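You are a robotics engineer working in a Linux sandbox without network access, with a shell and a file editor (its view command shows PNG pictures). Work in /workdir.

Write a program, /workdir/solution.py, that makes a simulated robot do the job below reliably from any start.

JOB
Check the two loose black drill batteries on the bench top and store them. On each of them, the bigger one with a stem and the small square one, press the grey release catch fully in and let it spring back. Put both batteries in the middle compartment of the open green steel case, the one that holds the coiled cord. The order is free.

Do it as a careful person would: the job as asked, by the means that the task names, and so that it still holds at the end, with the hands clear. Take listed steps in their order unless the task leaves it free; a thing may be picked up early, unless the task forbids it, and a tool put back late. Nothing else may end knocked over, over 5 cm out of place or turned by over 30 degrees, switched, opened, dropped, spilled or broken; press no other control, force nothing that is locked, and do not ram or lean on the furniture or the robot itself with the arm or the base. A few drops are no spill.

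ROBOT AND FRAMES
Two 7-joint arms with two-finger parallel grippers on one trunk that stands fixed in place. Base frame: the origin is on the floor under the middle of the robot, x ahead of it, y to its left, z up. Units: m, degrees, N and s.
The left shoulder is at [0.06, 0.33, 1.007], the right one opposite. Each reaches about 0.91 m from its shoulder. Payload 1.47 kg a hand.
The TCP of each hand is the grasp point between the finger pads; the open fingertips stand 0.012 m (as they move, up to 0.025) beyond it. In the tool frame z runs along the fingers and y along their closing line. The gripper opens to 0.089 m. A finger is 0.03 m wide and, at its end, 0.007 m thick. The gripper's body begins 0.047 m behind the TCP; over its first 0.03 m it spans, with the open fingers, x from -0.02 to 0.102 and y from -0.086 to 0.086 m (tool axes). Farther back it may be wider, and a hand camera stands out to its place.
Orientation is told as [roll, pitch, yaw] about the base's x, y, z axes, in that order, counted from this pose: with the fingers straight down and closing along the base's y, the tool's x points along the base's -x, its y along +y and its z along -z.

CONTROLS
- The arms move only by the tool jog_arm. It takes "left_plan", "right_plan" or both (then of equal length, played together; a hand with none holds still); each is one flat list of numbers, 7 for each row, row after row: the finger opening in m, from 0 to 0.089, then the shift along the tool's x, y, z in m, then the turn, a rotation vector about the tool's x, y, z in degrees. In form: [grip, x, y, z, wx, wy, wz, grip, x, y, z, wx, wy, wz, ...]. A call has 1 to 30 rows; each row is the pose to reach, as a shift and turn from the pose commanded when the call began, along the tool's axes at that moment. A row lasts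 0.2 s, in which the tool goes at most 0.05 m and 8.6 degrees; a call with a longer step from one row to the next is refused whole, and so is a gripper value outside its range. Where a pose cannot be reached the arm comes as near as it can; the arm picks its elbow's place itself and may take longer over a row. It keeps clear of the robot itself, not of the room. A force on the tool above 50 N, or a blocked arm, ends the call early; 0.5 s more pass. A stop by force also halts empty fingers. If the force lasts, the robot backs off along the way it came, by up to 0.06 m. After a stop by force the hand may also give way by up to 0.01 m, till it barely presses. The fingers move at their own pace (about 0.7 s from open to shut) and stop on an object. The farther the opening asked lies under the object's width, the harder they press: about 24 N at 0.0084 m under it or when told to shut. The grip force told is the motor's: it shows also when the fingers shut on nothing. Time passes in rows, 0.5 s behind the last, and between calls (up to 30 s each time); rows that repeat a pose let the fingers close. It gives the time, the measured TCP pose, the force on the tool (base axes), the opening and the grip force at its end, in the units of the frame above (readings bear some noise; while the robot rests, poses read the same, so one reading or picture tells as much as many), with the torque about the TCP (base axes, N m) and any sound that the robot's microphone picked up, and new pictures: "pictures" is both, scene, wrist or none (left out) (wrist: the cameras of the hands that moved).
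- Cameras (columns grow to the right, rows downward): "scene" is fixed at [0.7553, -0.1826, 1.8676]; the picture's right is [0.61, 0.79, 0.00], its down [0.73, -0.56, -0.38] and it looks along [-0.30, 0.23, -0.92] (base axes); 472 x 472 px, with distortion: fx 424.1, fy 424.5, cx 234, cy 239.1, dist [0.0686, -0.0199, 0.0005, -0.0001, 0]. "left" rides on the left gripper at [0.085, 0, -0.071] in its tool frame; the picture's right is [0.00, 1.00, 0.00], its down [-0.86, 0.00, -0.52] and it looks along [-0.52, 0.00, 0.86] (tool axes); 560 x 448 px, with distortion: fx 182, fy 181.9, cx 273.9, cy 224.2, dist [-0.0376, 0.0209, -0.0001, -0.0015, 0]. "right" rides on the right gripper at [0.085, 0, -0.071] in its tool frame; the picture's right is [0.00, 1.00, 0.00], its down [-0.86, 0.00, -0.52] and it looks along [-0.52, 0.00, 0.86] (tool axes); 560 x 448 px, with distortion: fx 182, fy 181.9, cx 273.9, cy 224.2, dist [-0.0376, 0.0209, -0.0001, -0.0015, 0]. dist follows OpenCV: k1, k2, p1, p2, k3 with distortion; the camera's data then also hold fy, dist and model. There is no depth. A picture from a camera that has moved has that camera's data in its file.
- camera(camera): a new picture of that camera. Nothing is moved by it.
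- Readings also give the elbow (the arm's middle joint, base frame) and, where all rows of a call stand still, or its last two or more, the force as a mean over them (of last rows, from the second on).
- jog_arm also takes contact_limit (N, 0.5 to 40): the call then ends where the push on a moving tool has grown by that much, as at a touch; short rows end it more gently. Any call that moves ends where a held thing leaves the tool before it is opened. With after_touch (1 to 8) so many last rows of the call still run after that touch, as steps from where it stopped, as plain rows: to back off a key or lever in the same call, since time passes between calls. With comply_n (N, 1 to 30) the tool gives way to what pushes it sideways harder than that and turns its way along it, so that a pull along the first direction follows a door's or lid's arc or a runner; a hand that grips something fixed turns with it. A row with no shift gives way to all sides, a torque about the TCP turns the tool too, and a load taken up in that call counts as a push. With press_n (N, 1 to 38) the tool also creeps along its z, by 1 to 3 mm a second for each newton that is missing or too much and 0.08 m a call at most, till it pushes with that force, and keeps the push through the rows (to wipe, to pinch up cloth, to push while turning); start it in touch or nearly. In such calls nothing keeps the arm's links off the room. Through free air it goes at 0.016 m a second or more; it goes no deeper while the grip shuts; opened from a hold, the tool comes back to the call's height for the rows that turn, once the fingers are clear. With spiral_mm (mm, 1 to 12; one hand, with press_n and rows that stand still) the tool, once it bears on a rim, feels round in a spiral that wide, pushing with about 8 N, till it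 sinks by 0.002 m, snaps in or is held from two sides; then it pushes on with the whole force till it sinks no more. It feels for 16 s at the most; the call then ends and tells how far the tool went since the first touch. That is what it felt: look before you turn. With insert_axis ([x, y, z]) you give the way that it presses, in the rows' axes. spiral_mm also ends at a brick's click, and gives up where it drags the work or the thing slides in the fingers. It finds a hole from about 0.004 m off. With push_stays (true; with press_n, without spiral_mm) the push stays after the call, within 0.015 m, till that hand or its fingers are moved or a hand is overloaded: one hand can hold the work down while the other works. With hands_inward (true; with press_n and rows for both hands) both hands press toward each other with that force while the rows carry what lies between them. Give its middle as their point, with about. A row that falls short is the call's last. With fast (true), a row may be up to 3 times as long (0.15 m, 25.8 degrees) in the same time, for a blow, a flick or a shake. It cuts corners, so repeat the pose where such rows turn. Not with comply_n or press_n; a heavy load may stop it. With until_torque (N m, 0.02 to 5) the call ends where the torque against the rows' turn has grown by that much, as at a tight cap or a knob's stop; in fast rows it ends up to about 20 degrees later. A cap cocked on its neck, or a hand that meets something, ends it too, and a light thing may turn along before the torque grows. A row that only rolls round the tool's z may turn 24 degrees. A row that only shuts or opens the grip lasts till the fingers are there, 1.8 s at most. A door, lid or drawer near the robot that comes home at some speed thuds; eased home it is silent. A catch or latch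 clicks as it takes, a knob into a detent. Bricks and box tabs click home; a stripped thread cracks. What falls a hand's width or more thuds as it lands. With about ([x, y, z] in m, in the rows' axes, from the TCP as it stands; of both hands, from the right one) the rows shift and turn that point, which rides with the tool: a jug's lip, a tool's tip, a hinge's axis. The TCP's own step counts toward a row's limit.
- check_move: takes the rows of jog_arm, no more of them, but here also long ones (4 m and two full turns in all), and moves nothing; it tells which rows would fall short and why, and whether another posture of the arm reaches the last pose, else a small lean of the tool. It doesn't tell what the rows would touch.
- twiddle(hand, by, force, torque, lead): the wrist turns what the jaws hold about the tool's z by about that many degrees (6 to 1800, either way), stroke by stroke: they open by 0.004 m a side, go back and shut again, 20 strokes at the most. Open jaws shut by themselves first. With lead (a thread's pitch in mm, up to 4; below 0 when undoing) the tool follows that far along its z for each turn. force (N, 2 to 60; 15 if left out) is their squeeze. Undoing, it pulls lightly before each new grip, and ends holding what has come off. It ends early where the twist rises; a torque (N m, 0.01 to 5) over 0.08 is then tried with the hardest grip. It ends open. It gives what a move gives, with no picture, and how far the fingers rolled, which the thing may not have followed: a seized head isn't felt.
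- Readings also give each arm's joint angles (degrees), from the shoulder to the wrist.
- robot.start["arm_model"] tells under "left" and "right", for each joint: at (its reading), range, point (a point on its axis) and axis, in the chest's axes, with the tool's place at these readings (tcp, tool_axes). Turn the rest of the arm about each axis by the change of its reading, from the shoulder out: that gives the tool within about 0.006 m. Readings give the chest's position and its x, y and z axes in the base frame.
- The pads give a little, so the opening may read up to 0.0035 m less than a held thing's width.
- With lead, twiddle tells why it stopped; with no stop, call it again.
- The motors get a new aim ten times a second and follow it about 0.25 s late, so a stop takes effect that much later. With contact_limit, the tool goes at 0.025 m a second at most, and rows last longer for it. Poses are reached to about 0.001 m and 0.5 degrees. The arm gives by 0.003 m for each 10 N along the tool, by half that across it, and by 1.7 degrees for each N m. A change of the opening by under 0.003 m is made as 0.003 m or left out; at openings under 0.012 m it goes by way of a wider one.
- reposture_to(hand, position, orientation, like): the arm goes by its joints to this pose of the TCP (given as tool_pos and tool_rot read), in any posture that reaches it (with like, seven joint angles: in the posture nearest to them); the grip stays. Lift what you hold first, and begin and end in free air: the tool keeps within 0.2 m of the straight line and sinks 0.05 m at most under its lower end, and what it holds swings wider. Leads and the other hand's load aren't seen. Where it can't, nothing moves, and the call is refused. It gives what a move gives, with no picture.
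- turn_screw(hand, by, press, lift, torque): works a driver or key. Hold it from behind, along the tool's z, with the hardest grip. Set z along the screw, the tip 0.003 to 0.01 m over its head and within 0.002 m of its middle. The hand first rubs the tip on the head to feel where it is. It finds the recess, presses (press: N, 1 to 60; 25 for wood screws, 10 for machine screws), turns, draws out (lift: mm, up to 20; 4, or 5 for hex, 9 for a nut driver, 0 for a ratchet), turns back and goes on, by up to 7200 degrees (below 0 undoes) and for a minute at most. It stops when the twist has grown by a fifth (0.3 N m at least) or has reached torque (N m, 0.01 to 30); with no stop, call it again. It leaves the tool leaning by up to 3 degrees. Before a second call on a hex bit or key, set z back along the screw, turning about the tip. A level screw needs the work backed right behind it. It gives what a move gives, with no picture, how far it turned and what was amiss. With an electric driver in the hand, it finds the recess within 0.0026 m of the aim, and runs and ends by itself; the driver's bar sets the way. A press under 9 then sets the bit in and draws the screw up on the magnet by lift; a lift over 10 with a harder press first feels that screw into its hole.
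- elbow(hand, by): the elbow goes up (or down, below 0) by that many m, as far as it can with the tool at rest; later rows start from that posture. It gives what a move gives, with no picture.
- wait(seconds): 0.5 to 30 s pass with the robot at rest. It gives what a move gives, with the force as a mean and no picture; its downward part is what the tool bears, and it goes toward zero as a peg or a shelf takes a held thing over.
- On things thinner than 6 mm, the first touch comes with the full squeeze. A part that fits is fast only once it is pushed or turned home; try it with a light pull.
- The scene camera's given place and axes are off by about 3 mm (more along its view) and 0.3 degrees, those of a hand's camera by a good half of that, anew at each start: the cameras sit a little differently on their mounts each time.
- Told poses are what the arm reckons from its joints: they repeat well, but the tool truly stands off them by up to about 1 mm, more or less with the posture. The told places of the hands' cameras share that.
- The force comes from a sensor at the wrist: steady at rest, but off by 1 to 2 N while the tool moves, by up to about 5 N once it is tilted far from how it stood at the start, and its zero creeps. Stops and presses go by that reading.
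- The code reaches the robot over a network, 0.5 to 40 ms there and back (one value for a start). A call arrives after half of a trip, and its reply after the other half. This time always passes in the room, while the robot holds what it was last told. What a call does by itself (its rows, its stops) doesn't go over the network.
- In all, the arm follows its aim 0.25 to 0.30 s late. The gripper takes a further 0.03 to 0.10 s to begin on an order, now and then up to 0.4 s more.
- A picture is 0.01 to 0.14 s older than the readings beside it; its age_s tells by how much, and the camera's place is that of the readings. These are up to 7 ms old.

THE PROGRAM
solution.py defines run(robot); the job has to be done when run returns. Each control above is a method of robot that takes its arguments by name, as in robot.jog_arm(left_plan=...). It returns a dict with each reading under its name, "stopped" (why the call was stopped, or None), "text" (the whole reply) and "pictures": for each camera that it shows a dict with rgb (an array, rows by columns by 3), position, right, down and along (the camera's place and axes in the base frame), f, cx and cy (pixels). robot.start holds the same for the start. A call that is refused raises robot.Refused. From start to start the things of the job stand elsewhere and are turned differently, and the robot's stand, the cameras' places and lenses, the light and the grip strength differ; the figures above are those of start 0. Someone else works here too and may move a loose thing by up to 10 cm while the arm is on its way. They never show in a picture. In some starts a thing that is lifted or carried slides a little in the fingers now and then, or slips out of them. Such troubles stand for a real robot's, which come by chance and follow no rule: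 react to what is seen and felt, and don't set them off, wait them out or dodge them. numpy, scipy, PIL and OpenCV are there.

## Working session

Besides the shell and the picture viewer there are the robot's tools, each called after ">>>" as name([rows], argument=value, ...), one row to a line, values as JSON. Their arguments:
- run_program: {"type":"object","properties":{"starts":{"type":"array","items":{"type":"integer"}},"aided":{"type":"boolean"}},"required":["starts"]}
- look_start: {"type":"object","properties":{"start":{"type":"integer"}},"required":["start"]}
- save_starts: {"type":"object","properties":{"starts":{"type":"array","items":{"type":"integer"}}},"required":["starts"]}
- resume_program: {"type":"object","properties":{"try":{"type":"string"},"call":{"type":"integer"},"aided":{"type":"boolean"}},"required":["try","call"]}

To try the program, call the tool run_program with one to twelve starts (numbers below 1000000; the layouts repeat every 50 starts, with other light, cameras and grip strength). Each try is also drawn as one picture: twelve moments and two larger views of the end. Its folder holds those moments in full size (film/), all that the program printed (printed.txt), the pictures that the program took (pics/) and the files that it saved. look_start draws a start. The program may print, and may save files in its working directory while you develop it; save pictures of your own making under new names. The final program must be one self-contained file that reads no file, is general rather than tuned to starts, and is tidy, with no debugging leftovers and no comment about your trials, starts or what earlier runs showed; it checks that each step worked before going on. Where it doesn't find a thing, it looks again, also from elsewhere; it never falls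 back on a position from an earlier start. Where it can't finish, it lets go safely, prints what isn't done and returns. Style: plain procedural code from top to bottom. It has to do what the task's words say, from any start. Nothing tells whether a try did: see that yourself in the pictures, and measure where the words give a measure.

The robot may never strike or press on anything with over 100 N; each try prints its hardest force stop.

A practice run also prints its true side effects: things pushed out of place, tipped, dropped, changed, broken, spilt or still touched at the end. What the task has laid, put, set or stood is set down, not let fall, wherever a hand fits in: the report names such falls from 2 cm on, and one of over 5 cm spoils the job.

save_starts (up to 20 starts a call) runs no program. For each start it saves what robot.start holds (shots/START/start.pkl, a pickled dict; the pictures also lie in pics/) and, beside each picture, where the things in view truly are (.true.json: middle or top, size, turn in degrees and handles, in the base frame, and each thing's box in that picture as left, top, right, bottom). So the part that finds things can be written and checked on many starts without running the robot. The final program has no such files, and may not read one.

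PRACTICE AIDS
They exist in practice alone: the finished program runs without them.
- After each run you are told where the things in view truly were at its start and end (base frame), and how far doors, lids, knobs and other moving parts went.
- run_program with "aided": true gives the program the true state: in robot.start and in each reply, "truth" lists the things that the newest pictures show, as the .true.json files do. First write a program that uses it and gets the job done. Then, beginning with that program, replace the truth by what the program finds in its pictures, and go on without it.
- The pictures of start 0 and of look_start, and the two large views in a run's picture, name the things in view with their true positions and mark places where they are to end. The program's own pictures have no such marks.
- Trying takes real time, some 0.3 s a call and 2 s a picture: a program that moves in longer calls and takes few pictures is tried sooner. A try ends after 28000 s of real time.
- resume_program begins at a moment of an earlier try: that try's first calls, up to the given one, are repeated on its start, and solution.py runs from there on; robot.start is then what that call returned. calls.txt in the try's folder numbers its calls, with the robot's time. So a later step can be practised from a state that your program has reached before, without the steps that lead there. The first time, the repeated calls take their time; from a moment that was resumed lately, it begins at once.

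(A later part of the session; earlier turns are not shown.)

```bash
cd /workdir && cat src/b_arm.py src/d_plan.py
```

```text
# ---------------------------------------------------------------- arm kinematics

def arm_model(start, hand):
    told = start["arm_model"][hand]
    chest = (np.array(start["chest position"]), np.array(start["chest axes"]).T)
    return {
        "at": np.array(told["at"]),
        "range": np.array(told["range"]),
        "points": to_base(chest, told["point"]),
        "axes": np.array([unit(chest[1] @ axis) for axis in told["axis"]]),
        "tool": (to_base(chest, told["tcp"]),
                 turn(turn_vector(chest[1] @ np.array(told["tool_axes"]).T))),
    }


def forward(arm, joints):
    """The tool's pose and each joint's point and axis at these joint angles."""
    link = (np.zeros(3), np.eye(3))
    points, axes = [], []
    for point, axis, change in zip(arm["points"], arm["axes"], joints - arm["at"]):
        points.append(to_base(link, point))
        axes.append(link[1] @ axis)
        turned = link[1] @ turn(axis * change)
        link = (points[-1] - turned @ point, turned)
    tool = (to_base(link, arm["tool"][0]), link[1] @ arm["tool"][1])
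    return tool, np.array(points), np.array(axes)


def posture(arm, pose):
    """Elbow-up joint angles for a tool pose, or None where it isn't in easy reach."""
    way = pose[0] - arm["points"][0]
    if np.linalg.norm(way - 0.247 * pose[1][:, 2]) > 0.72:
        return None
    joints = np.array([heading(way) * np.sign(arm["axes"][0][2]), 10, 0, 75, 0, 65, 0.0])
    tool, _, axes = forward(arm, joints)
    have, want = tool[1][:, 0], pose[1][:, 0]
    joints[6] = np.degrees(np.arctan2(np.cross(have, want) @ axes[6], have @ want))
    for _ in range(20):
        tool, points, axes = forward(arm, joints)
        error = np.r_[pose[0] - tool[0], 0.3 * np.radians(turn_vector(pose[1] @ tool[1].T)),
                      -0.05 * np.radians(joints[2])]
        if np.abs(error[:6]).max() < 5e-4:
            easy = 42 < joints[3] < 165 and joints[5] > 15 and abs(joints[6]) < 135
            return joints if easy else None
        slope = np.vstack([np.cross(axes, tool[0] - points).T, 0.3 * axes.T, 0.05 * np.eye(7)[2]])
        step = np.degrees(np.linalg.solve(slope.T @ slope + 2e-4 * np.eye(7), slope.T @ error))
        joints = np.clip(joints + step * min(1, 30 / np.abs(step).max()), *arm["range"].T)
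    return None


def outward(arm, position):
    """The level direction from the shoulder to a position."""
    return unit((position - arm["points"][0]) * [1, 1, 0])


def leant(arm, position, axes, lean):
    """Tool axes leant so that the fingers point away from the shoulder."""
    return turn(lean * np.cross(outward(arm, position), UP)) @ axes


def within_reach(arm, pose):
    """The pose, leant outward and drawn in no more than the arm needs to get there."""
    for step in range(40):
        position = pose[0] - outward(arm, pose[0]) * 0.005 * step
        candidate = position, leant(arm, position, pose[1], min(1.5 * step, 30))
        if posture(arm, candidate) is not None:
            return candidate
    raise RuntimeError("a place is out of reach")


# ---------------------------------------------------------------- moving

def tool_pose(job, hand):
    reply = job["reply"]
    told = Rotation.from_euler("xyz", reply[hand + "_tool_rot"], degrees=True).as_matrix()
    return np.array(reply[hand + "_tool_pos"]), told @ FINGERS_DOWN


def reading(job, hand, name):
    return np.array(job["reply"][f"{hand}_{name}"])


def lean_and_yaw(arm, pose):
    """A tool pose's lean, and its yaw within the wrist's one turn of range."""
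    lean = shortest_turn(-UP, pose[1][:, 2])
    yaw = heading((turn(-lean) @ pose[1] @ FINGERS_DOWN)[:, 0])
    seam = heading(outward(arm, pose[0]))
    return np.r_[lean, seam + (yaw - seam) % 360]


def between(arm, start, end, share):
    first, last = lean_and_yaw(arm, start), lean_and_yaw(arm, end)
    angles = first + (last - first) * share
    return (start[0] + (end[0] - start[0]) * share,
            turn(angles[:3]) @ turn(UP * angles[3]) @ FINGERS_DOWN)


def line(arm, start, end, step):
    """Poses, one for each row, along a straight line."""
    change = lean_and_yaw(arm, end) - lean_and_yaw(arm, start)
    angle = np.linalg.norm(change[:3]) + abs(change[3])
    count = int(np.ceil(max(np.linalg.norm(end[0] - start[0]) / step, angle / 7.5, 1)))
    return [between(arm, start, end, (row + 1) / count) for row in range(count)]


def move(job, hand, *stations, step=0.04, touch=None):
    """Go through the stations. With touch, stop at that push and tell whether it came."""
    poses = []
    for start, end in zip((tool_pose(job, hand), *stations), stations):
        poses += line(job["arms"][hand], start, end, step)
    options = {"contact_limit": touch} if touch else {}
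    for first in range(0, len(poses), 24):
        rows = poses[first:first + 24]
        here = tool_pose(job, hand)
        plan = [float(number) for position, axes in rows for number in
                (job["grip"][hand], *to_local(here, position), *turn_vector(here[1].T @ axes))]
        job["reply"] = job["robot"].jog_arm(**{hand + "_plan": plan}, **options)
        stopped = job["reply"]["stopped"]
        if stopped and touch and "left the tool" not in stopped:
            return True
        if stopped:
            raise RuntimeError(stopped)
        position, axes = tool_pose(job, hand)
        if (np.linalg.norm(position - rows[-1][0]) > 0.012
                or np.linalg.norm(turn_vector(axes.T @ rows[-1][1])) > 4):
            raise RuntimeError(f"the {hand} arm fell short")
    return False


def nudge(job, hand, shift):
    """Shift the commanded pose, which differs from the measured one under load."""
    row = [job["grip"][hand], *(shift @ tool_pose(job, hand)[1]).tolist(), 0, 0, 0]
    job["reply"] = job["robot"].jog_arm(**{hand + "_plan": row * 3})


def settle(job, hand, pose):
    """Go to a pose and take out what is left of the error."""
    for _ in range(3):
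        move(job, hand, pose)
        if np.linalg.norm(tool_pose(job, hand)[0] - pose[0]) < 0.0005:
            return


def set_grip(job, hand, opening):
    """Move the fingers alone and give the opening that they reach."""
    job["grip"][hand] = opening = float(np.clip(opening, 0.0, OPEN))
    job["reply"] = job["robot"].jog_arm(**{hand + "_plan": [opening, 0, 0, 0, 0, 0, 0] * 2})
    return float(reading(job, hand, "width"))


def rest_pose(hand):
    side = 1 if hand == "left" else -1
    return np.array([0.36, 0.36 * side, 1.19]), turn([0, -20, 0]) @ turn(UP * 180) @ FINGERS_DOWN


def reposture(job, hand):
    """Go by the joints to the rest pose, with the elbow up and the wrist in mid range."""
    position, axes = pose = rest_pose(hand)
    angles = Rotation.from_matrix(axes @ FINGERS_DOWN).as_euler("xyz", degrees=True)
    job["reply"] = job["robot"].reposture_to(
        hand=hand, position=position.tolist(), orientation=angles.tolist(),
        like=posture(job["arms"][hand], pose).tolist())


def rise(job, hand, height):
    """Go straight up, as far as the arm's reach allows that, to at least this height."""
    pose = tool_pose(job, hand)
    if pose[0][2] < height - 0.005:
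        above = shifted(pose, UP * (height - pose[0][2]))
        move(job, hand, within_reach(job["arms"][hand], above))


def park(job, hand):
    if np.linalg.norm(tool_pose(job, hand)[0] - rest_pose(hand)[0]) > 0.01:
        rise(job, hand, 1.02)
        move(job, hand, rest_pose(hand))


def travel(job, hand, pose):
    """Bring an empty hand to a pose, high over the case and the things on the bench."""
    park(job, "left" if hand == "right" else "right")
    arm, here = job["arms"][hand], tool_pose(job, hand)
    swing = abs(lean_and_yaw(arm, here)[3] - lean_and_yaw(arm, pose)[3])
    if np.linalg.norm((here[0] - pose[0])[:2]) > 0.04 or swing > 20:
        rise(job, hand, 0.99)
        above = within_reach(arm, shifted(pose, UP * max(0.0, 0.99 - pose[0][2])))
        move(job, hand, above, pose)
    else:
        move(job, hand, pose)


# ---------------------------------------------------------------- planning

def other(name):
    return "stem" if name == "square" else "square"


def gap_to_things(job, name, points):
    """The least gap from points to the case and to the battery that isn't named."""
    gaps = [case_distance(job["case"], points).min()]
    if job["poses"].get(other(name)):
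        gaps.append(battery_distance(other(name), job["poses"][other(name)], points).min())
    return min(gaps)


def room(job, name, tool, opening):
    """The least gap between the hand and all that is known to stand around a battery."""
    body = to_base(tool, body_points())
    points = np.vstack([to_base(tool, finger_points(opening)), body])
    return min(gap_to_things(job, name, points), points[:, 2].min() - CASE_FLOOR,
               body[:, 2].min() - BENCH - 0.04)


def closing_along(direction):
    """The two sets of tool axes with the fingers down and closing along a direction."""
    yaw = heading(direction)
    return [turn(UP * (yaw + quarter)) @ FINGERS_DOWN for quarter in (90, -90)]


def feasible(job, hand, name, tool, opening, run_up):
    """Whether a hand reaches a pose from run_up above it, and fits there."""
    poses = tool, shifted(tool, UP * run_up)
    return (all(room(job, name, pose, opening) > 0.002 for pose in poses)
            and all(posture(job["arms"][hand], pose) is not None for pose in poses))


def plan_fingertip_press(job, hand):
    """The tool pose at which the shut fingertips just touch the stem battery's catch."""
    battery, arm = job["poses"]["stem"], job["arms"][hand]
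    middle, half, _ = PARTS["stem"]["catch"]
    spot = to_base(battery, np.add(middle, (-0.002, 0, half[2])))
    choices = closing_along(battery[1][:, 0])
    choices.sort(key=lambda axes: -axes[:, 0] @ outward(arm, spot))
    for lean, upright in itertools.product(range(0, 46, 5), choices):
        axes = leant(arm, spot, upright, lean)
        lowest = np.clip(-axes[2, :2] / 0.08, -1, 1) * (0.012, 0.005)
        tool = spot - axes @ (*lowest, tip_length(0.0)), axes
        if feasible(job, hand, "stem", tool, 0.0, 0.03):
            return tool
    return None


def plan_squeeze(job, hand):
    """The tool pose at which the open fingers span the square battery and its catch."""
    battery, arm = job["poses"]["square"], job["arms"][hand]
    spot = to_base(battery, (-0.0025, 0, 0.007))
    choices = closing_along(battery[1][:, 0])
    choices.sort(key=lambda axes: -axes[:, 0] @ outward(arm, spot))
    for lean, upright in itertools.product(sorted(range(-30, 31, 10), key=abs), choices):
        axes = upright @ turn([0, lean, 0])
        tool = spot - axes[:, 2] * tip_length(OPEN), axes
        if feasible(job, hand, "square", tool, OPEN, 0.035):
            return tool
    return None


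def grasps(job, hand, name, lean, side):
    """Ways to take a battery with the hand leant so far: (tool pose, width, opening)."""
    battery = job["poses"][name]
    top = battery[0][2] + extent(name, battery[1], UP)
    for point, axis in HOLDS[name]:
        across = battery[1][:, axis]
        if abs(across[2]) > 0.6:
            continue
        width = 2 * PARTS[name]["body"][1][axis]
        tip = to_base(battery, point)
        tip[2] = top - (0.04 if name == "stem" else 0.028)
        choices = closing_along(across)
        choices.sort(key=lambda axes: -axes[:, 0] @ outward(job["arms"][hand], tip))
        for upright in choices:
            level = turn(shortest_turn(upright[:, 1], across * np.sign(across @ upright[:, 1])))
            axes = level @ upright @ turn([0, lean, 0]) @ turn([side, 0, 0])
            tool = tip - axes[:, 2] * tip_length(width), axes
            for opening in (min(OPEN, width + 0.03), width + 0.012):
                if feasible(job, hand, name, tool, opening, 0.04):
                    yield tool, width, opening
                    break


def bay_places(job, name):
    """Poses in the middle compartment for a battery, off the plug's end of the cord."""
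    case = job["case"]
    x, y, yaws = (-0.038, -0.0125, (90,)) if name == "stem" else (SQX, 0.036, (90, -90))
    x, y, _ = to_base(case, (x, y, 0))
    return [lying(name, x, y, case[1] @ turn(UP * yaw), CASE_FLOOR + 0.006) for yaw in yaws]


def bench_places(job, name):
    """Free poses on the bench beside the case, the nearest to the left arm first."""
    spots = sorted(itertools.product((-0.03, 0.0, 0.04), (-0.30, -0.33, -0.37, -0.41)),
                   key=lambda spot: spot[0] - spot[1])
    neighbour = job["poses"].get(other(name))
    for x, y in spots:
        spot = to_base(job["case"], (x, y, 0))
        if neighbour is None or np.linalg.norm((neighbour[0] - spot)[:2]) > 0.12:
            for yaw in (90, 45, 0, -45, 135, -90):
                yield lying(name, spot[0], spot[1], turn(UP * yaw))


def plan_store(job, hands, name, leans):
    """A hand, a grasp and a place in the compartment that this hand can both reach."""
    for lean, hand in itertools.product(leans, hands):
        for tool, width, opening in grasps(job, hand, name, *lean):
            for place in bay_places(job, name):
                there = carried(tool, job["poses"][name], place)
                if feasible(job, hand, name, there, width + 0.006, 0.1):
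                    return {"hand": hand, "tool": tool, "width": width, "opening": opening,
                            "place": place, "into_case": True}
    return None


def plan_relay(job, hands, name, leans):
    """A hand, a grasp and a place on the bench from which a battery can be stored."""
    places = (place for place in bench_places(job, name)
              if plan_store({**job, "poses": {**job["poses"], name: place}},
                            HANDS, name, leans_up_to(10, 0)))
    places = list(itertools.islice(places, 6))
    for lean, hand in itertools.product(leans, hands):
        for tool, width, opening in grasps(job, hand, name, *lean):
            for place in places:
                there = carried(tool, job["poses"][name], place)
                if feasible(job, hand, name, there, opening, 0.04):
                    return {"hand": hand, "tool": tool, "width": width, "opening": opening,
                            "place": place, "into_case": False}
    return None


def leans_up_to(lean, side):
    """Leans about the closing line and across it, the least first."""
    leans = itertools.product(range(-lean, lean + 1, 10), range(-side, side + 1, 6))
    return sorted(leans, key=lambda pair: abs(pair[0]) + 5 * abs(pair[1]))


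def plan_carry(job, hands, name, strained):
    """The next carry of a battery: into the case if it can be, else nearer to it."""
    leans = leans_up_to(40, 18) if strained else leans_up_to(20, 0)
    return plan_store(job, hands, name, leans) or plan_relay(job, hands, name, leans)


def surface_points(name):
    """Points on the corners, edges and faces of a battery's parts, in its own frame."""
    grid = np.array(list(itertools.product((-1, -0.5, 0, 0.5, 1), repeat=3)))
    grid = grid[np.abs(grid).max(1) == 1]
    return np.vstack([middle + grid * half for part, (middle, half, _) in PARTS[name].items()
                      if part in ("body", "stem")])


def carry_path(job, hand, name, held, there):
    """Tool poses from here to above there, as low as the things below allow."""
    arm, here = job["arms"][hand], tool_pose(job, hand)
    stations = [here, there]
    start, end = to_local(job["case"], [here[0], there[0]])
    if start[1] < -0.33 and end[1] > -0.2:
        share = (-0.3 - start[1]) / (end[1] - start[1])
        beside = to_base(job["case"], (max(end[0], -0.02), -0.3, start[2]))
        stations.insert(1, (beside, between(arm, here, there, max(share, 0.7))[1]))
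    poses = [here] + [pose for first, last in zip(stations, stations[1:])
                      for pose in line(arm, first, last, 0.025)]
    load = np.vstack([to_base(held, surface_points(name)), finger_points(job["width"])])
    heights = []
    for position, axes in poses:
        points = to_base((position, axes), load)
        rise_by = BENCH + 0.035 - points[:, 2].min()
        while gap_to_things(job, name, points + UP * rise_by) < 0.015 and rise_by < 0.2:
            rise_by += 0.005
        heights.append(position[2] + max(rise_by, 0.0))
    heights = [max(heights[max(0, i - 1):i + 2]) for i in range(len(heights))]
    return [within_reach(arm, (np.r_[position[:2], height], axes))
            for (position, axes), height in zip(poses, heights)]
```

```bash
cd /workdir && cat dev/aided1.py dev/cam.py dev/t3.py
```

```text
import pickle, time
LOG=[]
SQX=0.028
OUT=open('log.txt','w')
say=print
def print(*a): say(*a,file=OUT,flush=True)
def show(job,hand,tag):
    r=job['reply']; h=hand
    print(tag,r['time'],r[h+'_tool_pos'],r[h+'_tool_rot'],'F',r[h+'_wrist_force'],'T',r[h+'_wrist_torque'],'w',r[h+'_width'],r[h+'_finger_force'],(r['stopped'] or '')[:75],[l for l in r['text'].split('\n') if not l.startswith(('left_','right_','chest','time','right joints','left joints','stopped'))])
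def true_pose(t):
    return t
def snap(job,hand,tag):
    r=job['robot'].camera(camera=hand)
    for x in r.get('truth') or []: job['T'][x['name']]=x
    LOG.append(dict(tag=tag,hand=hand,pic=r['pictures'][hand],truth=dict(job['T']),seen=[x['name'] for x in r.get('truth') or []],reply={k:v for k,v in job['reply'].items() if k not in('pictures','truth','arm_model')}))
    T=job['T']
    for n in ['stem','square']:
        t=T[n+' battery']; old=job['poses'].get(n)
        job['poses'][n]=(np.array(t['centre']),turn(UP*(t['yaw']+(90 if n=='stem' else 0))))
        if old and not tag.startswith(('held','set')) and np.linalg.norm(old[0]-job['poses'][n][0])>0.008: print('  ',tag,n,'now',t['centre'],t['yaw'],t['tilt'],t['foot_top_z'])
    t=T['steel case middle bay']; job['case']=(np.array(t['top']),turn(UP*(t['yaw']+90)))
def view_pose(job,hand,point,height):
    arm=job['arms'][hand]
    out=outward(arm,point)
    for k in range(30):
        axes=leant(arm,point,turn(UP*(heading(out)+180))@FINGERS_DOWN,15+min(k,15)*1.5)
        tool=point+UP*height-out*0.005*k-axes@HAND_CAMERA,axes
        if posture(arm,tool) is not None: return tool
def look(job,hand,name):
    travel(job,hand,view_pose(job,hand,job['poses'][name][0],0.2)); snap(job,hand,'look '+name)
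def press_stem(job):
    hand='right'
    look(job,hand,'stem')
    set_grip(job,hand,0.0)
    for k in range(3):
        tool=plan_fingertip_press(job,hand); was=job['poses']['stem'][0]
        travel(job,hand,shifted(tool,UP*0.02)); snap(job,hand,'pre press')
        if np.linalg.norm(was-job['poses']['stem'][0])<0.002: break
    move(job,hand,shifted(tool,UP*0.005)); show(job,hand,'above')
    print('plan z',tool[0])
    move(job,hand,shifted(tool,-UP*0.008),step=0.001,touch=2); show(job,hand,'touch')
    n=0
    while reading(job,hand,'wrist_force')[2]<19 and n<8:
        nudge(job,hand,-UP*0.003); n+=1; show(job,hand,'press')
    snap(job,hand,'pressed'); print(job['T']['stem battery catch']['now'])
    nudge(job,hand,UP*(0.003*n+0.004)); show(job,hand,'up')
    move(job,hand,shifted(tool,-UP*0.008),step=0.001,touch=2); show(job,hand,'touch')
    move(job,hand,shifted(tool,UP*0.03)); snap(job,hand,'after press')
def press_square(job):
    hand='right'
    set_grip(job,hand,OPEN)
    look(job,hand,'square')
    for k in range(3):
        tool=plan_squeeze(job,hand); was=job['poses']['square'][0]
        travel(job,hand,shifted(tool,UP*0.035)); snap(job,hand,'pre squeeze')
        if np.linalg.norm(was-job['poses']['square'][0])<0.002: break
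    settle(job,hand,shifted(tool,UP*0.024))
    move(job,hand,tool,step=0.003,touch=3); show(job,hand,'down')
    for g in [0.0]:
        set_grip(job,hand,g); show(job,hand,'g%.3f'%g)
    snap(job,hand,'squeezed'); print(job['T']['square battery catch']['now'])
    set_grip(job,hand,0.0845); show(job,hand,'half'); print(job['robot'].camera(camera=hand) and 0)
    set_grip(job,hand,OPEN)
    move(job,hand,shifted(tool,UP*0.035)); snap(job,hand,'after squeeze')
def transfer(job,name,plan):
    hand=plan['hand']
    look(job,hand,name)
    for k in range(3):
        plan=plan_carry(job,[hand],name,False) or plan_carry(job,[hand],name,True); was=job['poses'][name][0]
        tool,width,opening,place=[plan[k] for k in('tool','width','opening','place')]
        job['grip'][hand]=opening
        travel(job,hand,within_reach(job['arms'][hand],shifted(tool,UP*0.055))); snap(job,hand,'pre grasp '+name)
        if np.linalg.norm(was-job['poses'][name][0])<0.003: break
    battery=job['poses'][name]
    move(job,hand,shifted(tool,UP*0.04))
    move(job,hand,tool,step=0.005,touch=5); show(job,hand,'down')
    job['width']=set_grip(job,hand,0.0); show(job,hand,'grip')
    there=carried(tool,battery,place)
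    held=carried(battery,tool,(np.zeros(3),np.eye(3)))
    move(job,hand,shifted(tool,UP*0.015),step=0.008); show(job,hand,'lifted'); snap(job,hand,'held '+name)
    path=carry_path(job,hand,name,held,there)
    move(job,hand,*path,step=0.035); show(job,hand,'over'); snap(job,hand,'held over '+name)
    h=tool_pose(job,hand)[0][2]-there[0][2]
    if h>0.05: move(job,hand,shifted(there,UP*h),shifted(there,UP*0.04),step=0.02)
    move(job,hand,shifted(there,-UP*0.012),step=0.004,touch=8); show(job,hand,'set'); print('  above plan',(tool_pose(job,hand)[0]-there[0]).round(4))
    for k in range(4):
        if reading(job,hand,'wrist_force')[2]>1: break
        nudge(job,hand,-UP*0.003); show(job,hand,'seat')
    snap(job,hand,'set '+name)
    set_grip(job,hand,width+0.008 if plan['into_case'] else opening); show(job,hand,'released')
    move(job,hand,shifted(tool_pose(job,hand),UP*0.04),step=0.01); snap(job,hand,'released '+name)
    rise(job,hand,1.0); set_grip(job,hand,OPEN)
    return plan['into_case']
def summary(job):
    T=job['T']
    for n in ['stem','square']:
        t=T[n+' battery']; say(n,to_local(job['case'],job['poses'][n][0]).round(3),t['yaw'],t['tilt'],t['foot_top_z'],end='; ')
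    t=T.get('box charger plug')
    if t: say('plug',t['yaw'],t['tilt'],t['foot_top_z'])
def run(robot):
    job=dict(robot=robot,reply=robot.start,grip=dict(left=OPEN,right=OPEN),poses={},arms={h:arm_model(robot.start,h) for h in('left','right')},T={x['name']:x for x in robot.start['truth']})
    try:
        reposture(job,'left'); reposture(job,'right')
        snap(job,'left','survey'); snap(job,'right','survey'); snap(job,'scene','survey')
        travel(job,'left',view_pose(job,'left',job['case'][0],0.3)); snap(job,'left','case')
        press_square(job); press_stem(job)
        todo=['stem','square']
        for k in range(5):
            if not todo: break
            name,plan=next((n,p) for st in (False,True) for n in todo for p in [plan_carry(job,HANDS,n,st)] if p)
            say(name,plan['hand'],plan['into_case'],end=' | ')
            if transfer(job,name,plan): todo.remove(name)
        travel(job,'left',view_pose(job,'left',job['case'][0],0.3)); snap(job,'left','final')
        park(job,'left'); snap(job,'scene','final')
        summary(job)
    except Exception as e:
        import traceback; print('FAIL',traceback.format_exc()[-900:]); say('FAIL',str(e)[:70],job['reply']['time'],[to_local(job['case'],tool_pose(job,h)[0]).round(3) for h in HANDS])
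        for h in ('left','right'): show(job,h,h)
        job['reply']=robot.wait(seconds=1.5)
        for c in ('left','right','scene'): snap(job,c,'fail')
        for h in HANDS: job['grip'][h]=OPEN; park(job,h)
        for c in ('left','right','scene'): snap(job,c,'fail2')
        summary(job)
    pickle.dump(LOG,open('log.pkl','wb'))
import numpy as np, cv2
def project(pic, X):
    d = np.asarray(X, float) - pic['position']
    z = np.maximum(d @ pic['along'], 1e-3)
    x, y = d @ pic['right'] / z, d @ pic['down'] / z
    k1, k2, p1, p2, k3 = pic.get('dist', np.zeros(5))
    r2 = np.minimum(x * x + y * y, 6.0)
    k = 1 + r2 * (k1 + r2 * (k2 + r2 * k3))
    u = x * k + 2 * p1 * x * y + p2 * (r2 + 2 * x * x)
    v = y * k + p1 * (r2 + 2 * y * y) + 2 * p2 * x * y
    return np.stack([pic['f'] * u + pic['cx'], pic.get('fy', pic['f']) * v + pic['cy']], -1)
def ortho(pic,o,ex,ey,w,h,res):
    """image whose columns run along ex and rows along ey, centred on o"""
    a=(np.arange(int(round(w/res)))+0.5)*res-w/2; b=(np.arange(int(round(h/res)))+0.5)*res-h/2
    X=np.asarray(o)+a[None,:,None]*np.asarray(ex)+b[:,None,None]*np.asarray(ey)
    uv=project(pic,X).astype(np.float32)
    return cv2.remap(pic['rgb'],uv[...,0],uv[...,1],cv2.INTER_CUBIC)
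def grid(im,w,h,res,step=0.01,gamma=0.6):
    im=(255*(im/255.)**gamma).astype(np.uint8).copy(); o=im.copy()
    for k in range(-60,61):
        u=int(round((k*step+w/2)/res)); v=int(round((k*step+h/2)/res))
        c=(255,255,0) if k==0 else (0,255,255)
        cv2.line(o,(u,0),(u,im.shape[0]),c,1); cv2.line(o,(0,v),(im.shape[1],v),c,1)
    return cv2.addWeighted(im,0.75,o,0.25,0)
import sys,json; sys.path.insert(0,'.')
from solution import *
for s in range(35):
    st=pickle.load(open(f'shots/{s}/start.pkl','rb'))
    T={x['name']:x for x in json.load(open(f'shots/{s}/pics/000_scene.true.json'))['things']}
    job=dict(arms={h:arm_model(st,h) for h in('left','right')},poses={})
    for n in ['stem','square']:
        t=T[n+' battery']; job['poses'][n]=(np.array(t['centre']),turn(UP*(t['yaw']+(90 if n=='stem' else 0))))
    t=T['steel case middle bay']; job['case']=(np.array(t['top']),turn(UP*(t['yaw']+90)))
    f=lambda h,t:None if t is None else (lambda v:(round(np.linalg.norm(v[:3])),round(v[3])))(lean_and_yaw(job['arms'][h],t))
    t0=time.time()
    out=[s,job['case'][0][:2],'press',f('right',plan_fingertip_press(job,'right')),'sq',f('right',plan_squeeze(job,'right'))]
    todo=['stem','square']
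    for k in range(5):
        if not todo: break
        name,plan=next((n,p) for st in (False,True) for n in todo for p in [plan_carry(job,HANDS,n,st)] if p)
        out+=['|',name,plan['hand'],f(plan['hand'],plan['tool']),'' if plan['into_case'] else (to_local(job['case'],plan['place'][0])[:2].round(2).tolist(),round(heading(plan['place'][1][:,0])))]
        job['poses'][name]=plan['place']
        if plan['into_case']: todo.remove(name)
    say(*out,round(time.time()-t0,1))
```

```bash
cd /workdir && cat src/a_head.py src/b_arm.py src/d_plan.py dev/aided1.py > solution.py && python3 dev/t3.py 2>&1 | cut -c1-200
```

```text
0 [0.617 0.305] press (15, 270) sq (0, 99) | stem right (20, 90) ([-0.03, -0.3], 45) | stem left (0, 135)  | square right (0, 189) ([-0.03, -0.3], 45) | square left (0, 225)  0.5
1 [0.467 0.155] press (0, 270) sq (0, 149) | stem right (0, 270)  | square right (10, 239)  0.1
2 [0.617 0.205] press (5, 270) sq (0, 252) | square left (0, 162)  | stem right (10, 90) ([-0.03, -0.3], 90) | stem left (10, 180)  0.9
3 [0.467 0.105] press (0, 270) sq None | stem right (0, 270)  | square right (0, 103)  0.0
4 [0.567 0.255] press (0, 270) sq (0, 116) | stem right (0, 270) ([-0.03, -0.3], 45) | stem left (0, 135)  | square left (0, 206)  0.2
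5 [0.517 0.205] press (0, 270) sq (0, 247) | stem right (10, 270)  | square left (10, 157)  0.1
6 [0.617 0.305] press (15, 270) sq (0, 171) | stem right (20, 90) ([-0.03, -0.3], 45) | stem left (0, 135)  | square right (0, 261) ([-0.03, -0.3], 45) | square left (0, 225)  0.4
7 [0.467 0.155] press (0, 270) sq (0, 198) | stem right (0, 270)  | square right (10, 108)  0.1
8 [0.517 0.155] press (0, 270) sq (0, 239) | stem right (0, 270)  | square left (0, 149)  0.0
9 [0.467 0.155] press (0, 270) sq (0, 196) | stem right (0, 270)  | square right (10, 106)  0.1
10 [0.467 0.155] press (0, 270) sq (0, 97) | stem right (0, 270)  | square right (10, 187)  0.1
11 [0.467 0.105] press (0, 270) sq (0, 220) | stem right (0, 270)  | square right (0, 130)  0.0
12 [0.467 0.205] press (0, 270) sq (0, 217) | stem right (0, 270)  | square right (20, 127)  0.1
13 [0.467 0.255] press (0, 270) sq (0, 138) | stem right (10, 270)  | square right (0, 228) ([-0.03, -0.3], 90) | square left (0, 90)  0.2
14 [0.467 0.205] press (0, 270) sq (0, 102) | stem right (0, 270)  | square left (6, 12)  0.2
15 [0.467 0.105] press (0, 270) sq (0, 116) | stem right (0, 270)  | square right (0, 206)  0.0
16 [0.517 0.155] press (0, 270) sq (0, 174) | stem right (0, 270)  | square left (10, 84)  0.1
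17 [0.517 0.155] press (0, 270) sq (0, 87) | stem right (0, 270)  | square right (20, 177)  0.1
18 [0.467 0.155] press (0, 270) sq (0, 201) | stem right (0, 270)  | square left (0, 111)  0.0
19 [0.517 0.155] press (0, 270) sq (0, 137) | stem right (0, 270)  | square left (0, 47)  0.0
20 [0.617 0.205] press (5, 270) sq (0, 265) | square left (10, 175)  | stem right (10, 90) ([-0.03, -0.3], 90) | stem left (10, 180)  0.6
21 [0.617 0.205] press (5, 270) sq (0, 200) | square left (0, 110)  | stem right (10, 90) ([-0.03, -0.3], 90) | stem left (10, 180)  0.9
22 [0.467 0.205] press (0, 270) sq (0, 253) | stem right (0, 270)  | square left (10, 163)  0.1
23 [0.617 0.205] press (5, 270) sq (0, 166) | square right (0, 256) ([-0.03, -0.3], 45) | square left (0, 225)  | stem right (10, 90) ([-0.03, -0.3], 90) | stem left (10, 180)  1.4
24 [0.567 0.255] press (0, 270) sq (0, 181) | stem right (0, 270) ([-0.03, -0.3], 45) | stem left (0, 135)  | square left (20, 91)  0.3
25 [0.567 0.255] press (0, 270) sq (0, 143) | stem right (0, 270) ([-0.03, -0.3], 45) | stem left (0, 135)  | square right (0, 233) ([-0.03, -0.3], 90) | square left (0, 90)  0.4
26 [0.517 0.155] press (0, 270) sq (0, 89) | stem right (0, 270)  | square right (20, 179)  0.1
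27 [0.467 0.155] press (0, 270) sq (0, 177) | stem right (0, 270)  | square right (10, 267)  0.1
28 [0.467 0.155] press (0, 270) sq (0, 145) | stem right (0, 270)  | square left (0, 55)  0.0
29 [0.617 0.305] press (15, 270) sq (0, 193) | stem right (20, 90) ([-0.03, -0.3], 45) | stem left (0, 135)  | square left (10, 103)  0.3
30 [0.517 0.155] press (0, 270) sq (0, 131) | stem right (0, 270)  | square right (20, 221)  0.1
31 [0.467 0.155] press (0, 270) sq (0, 83) | stem right (0, 270)  | square right (10, 173)  0.1
32 [0.517 0.155] press (0, 270) sq (0, 120) | stem right (0, 270)  | square right (20, 210)  0.1
33 [0.517 0.205] press (0, 270) sq (0, 164) | stem right (10, 270)  | square right (0, 254) ([-0.03, -0.3], 90) | square left (0, 90)  0.2
34 [0.517 0.155] press (0, 270) sq (0, 110) | stem right (0, 270)  | square right (20, 200)  0.1
```

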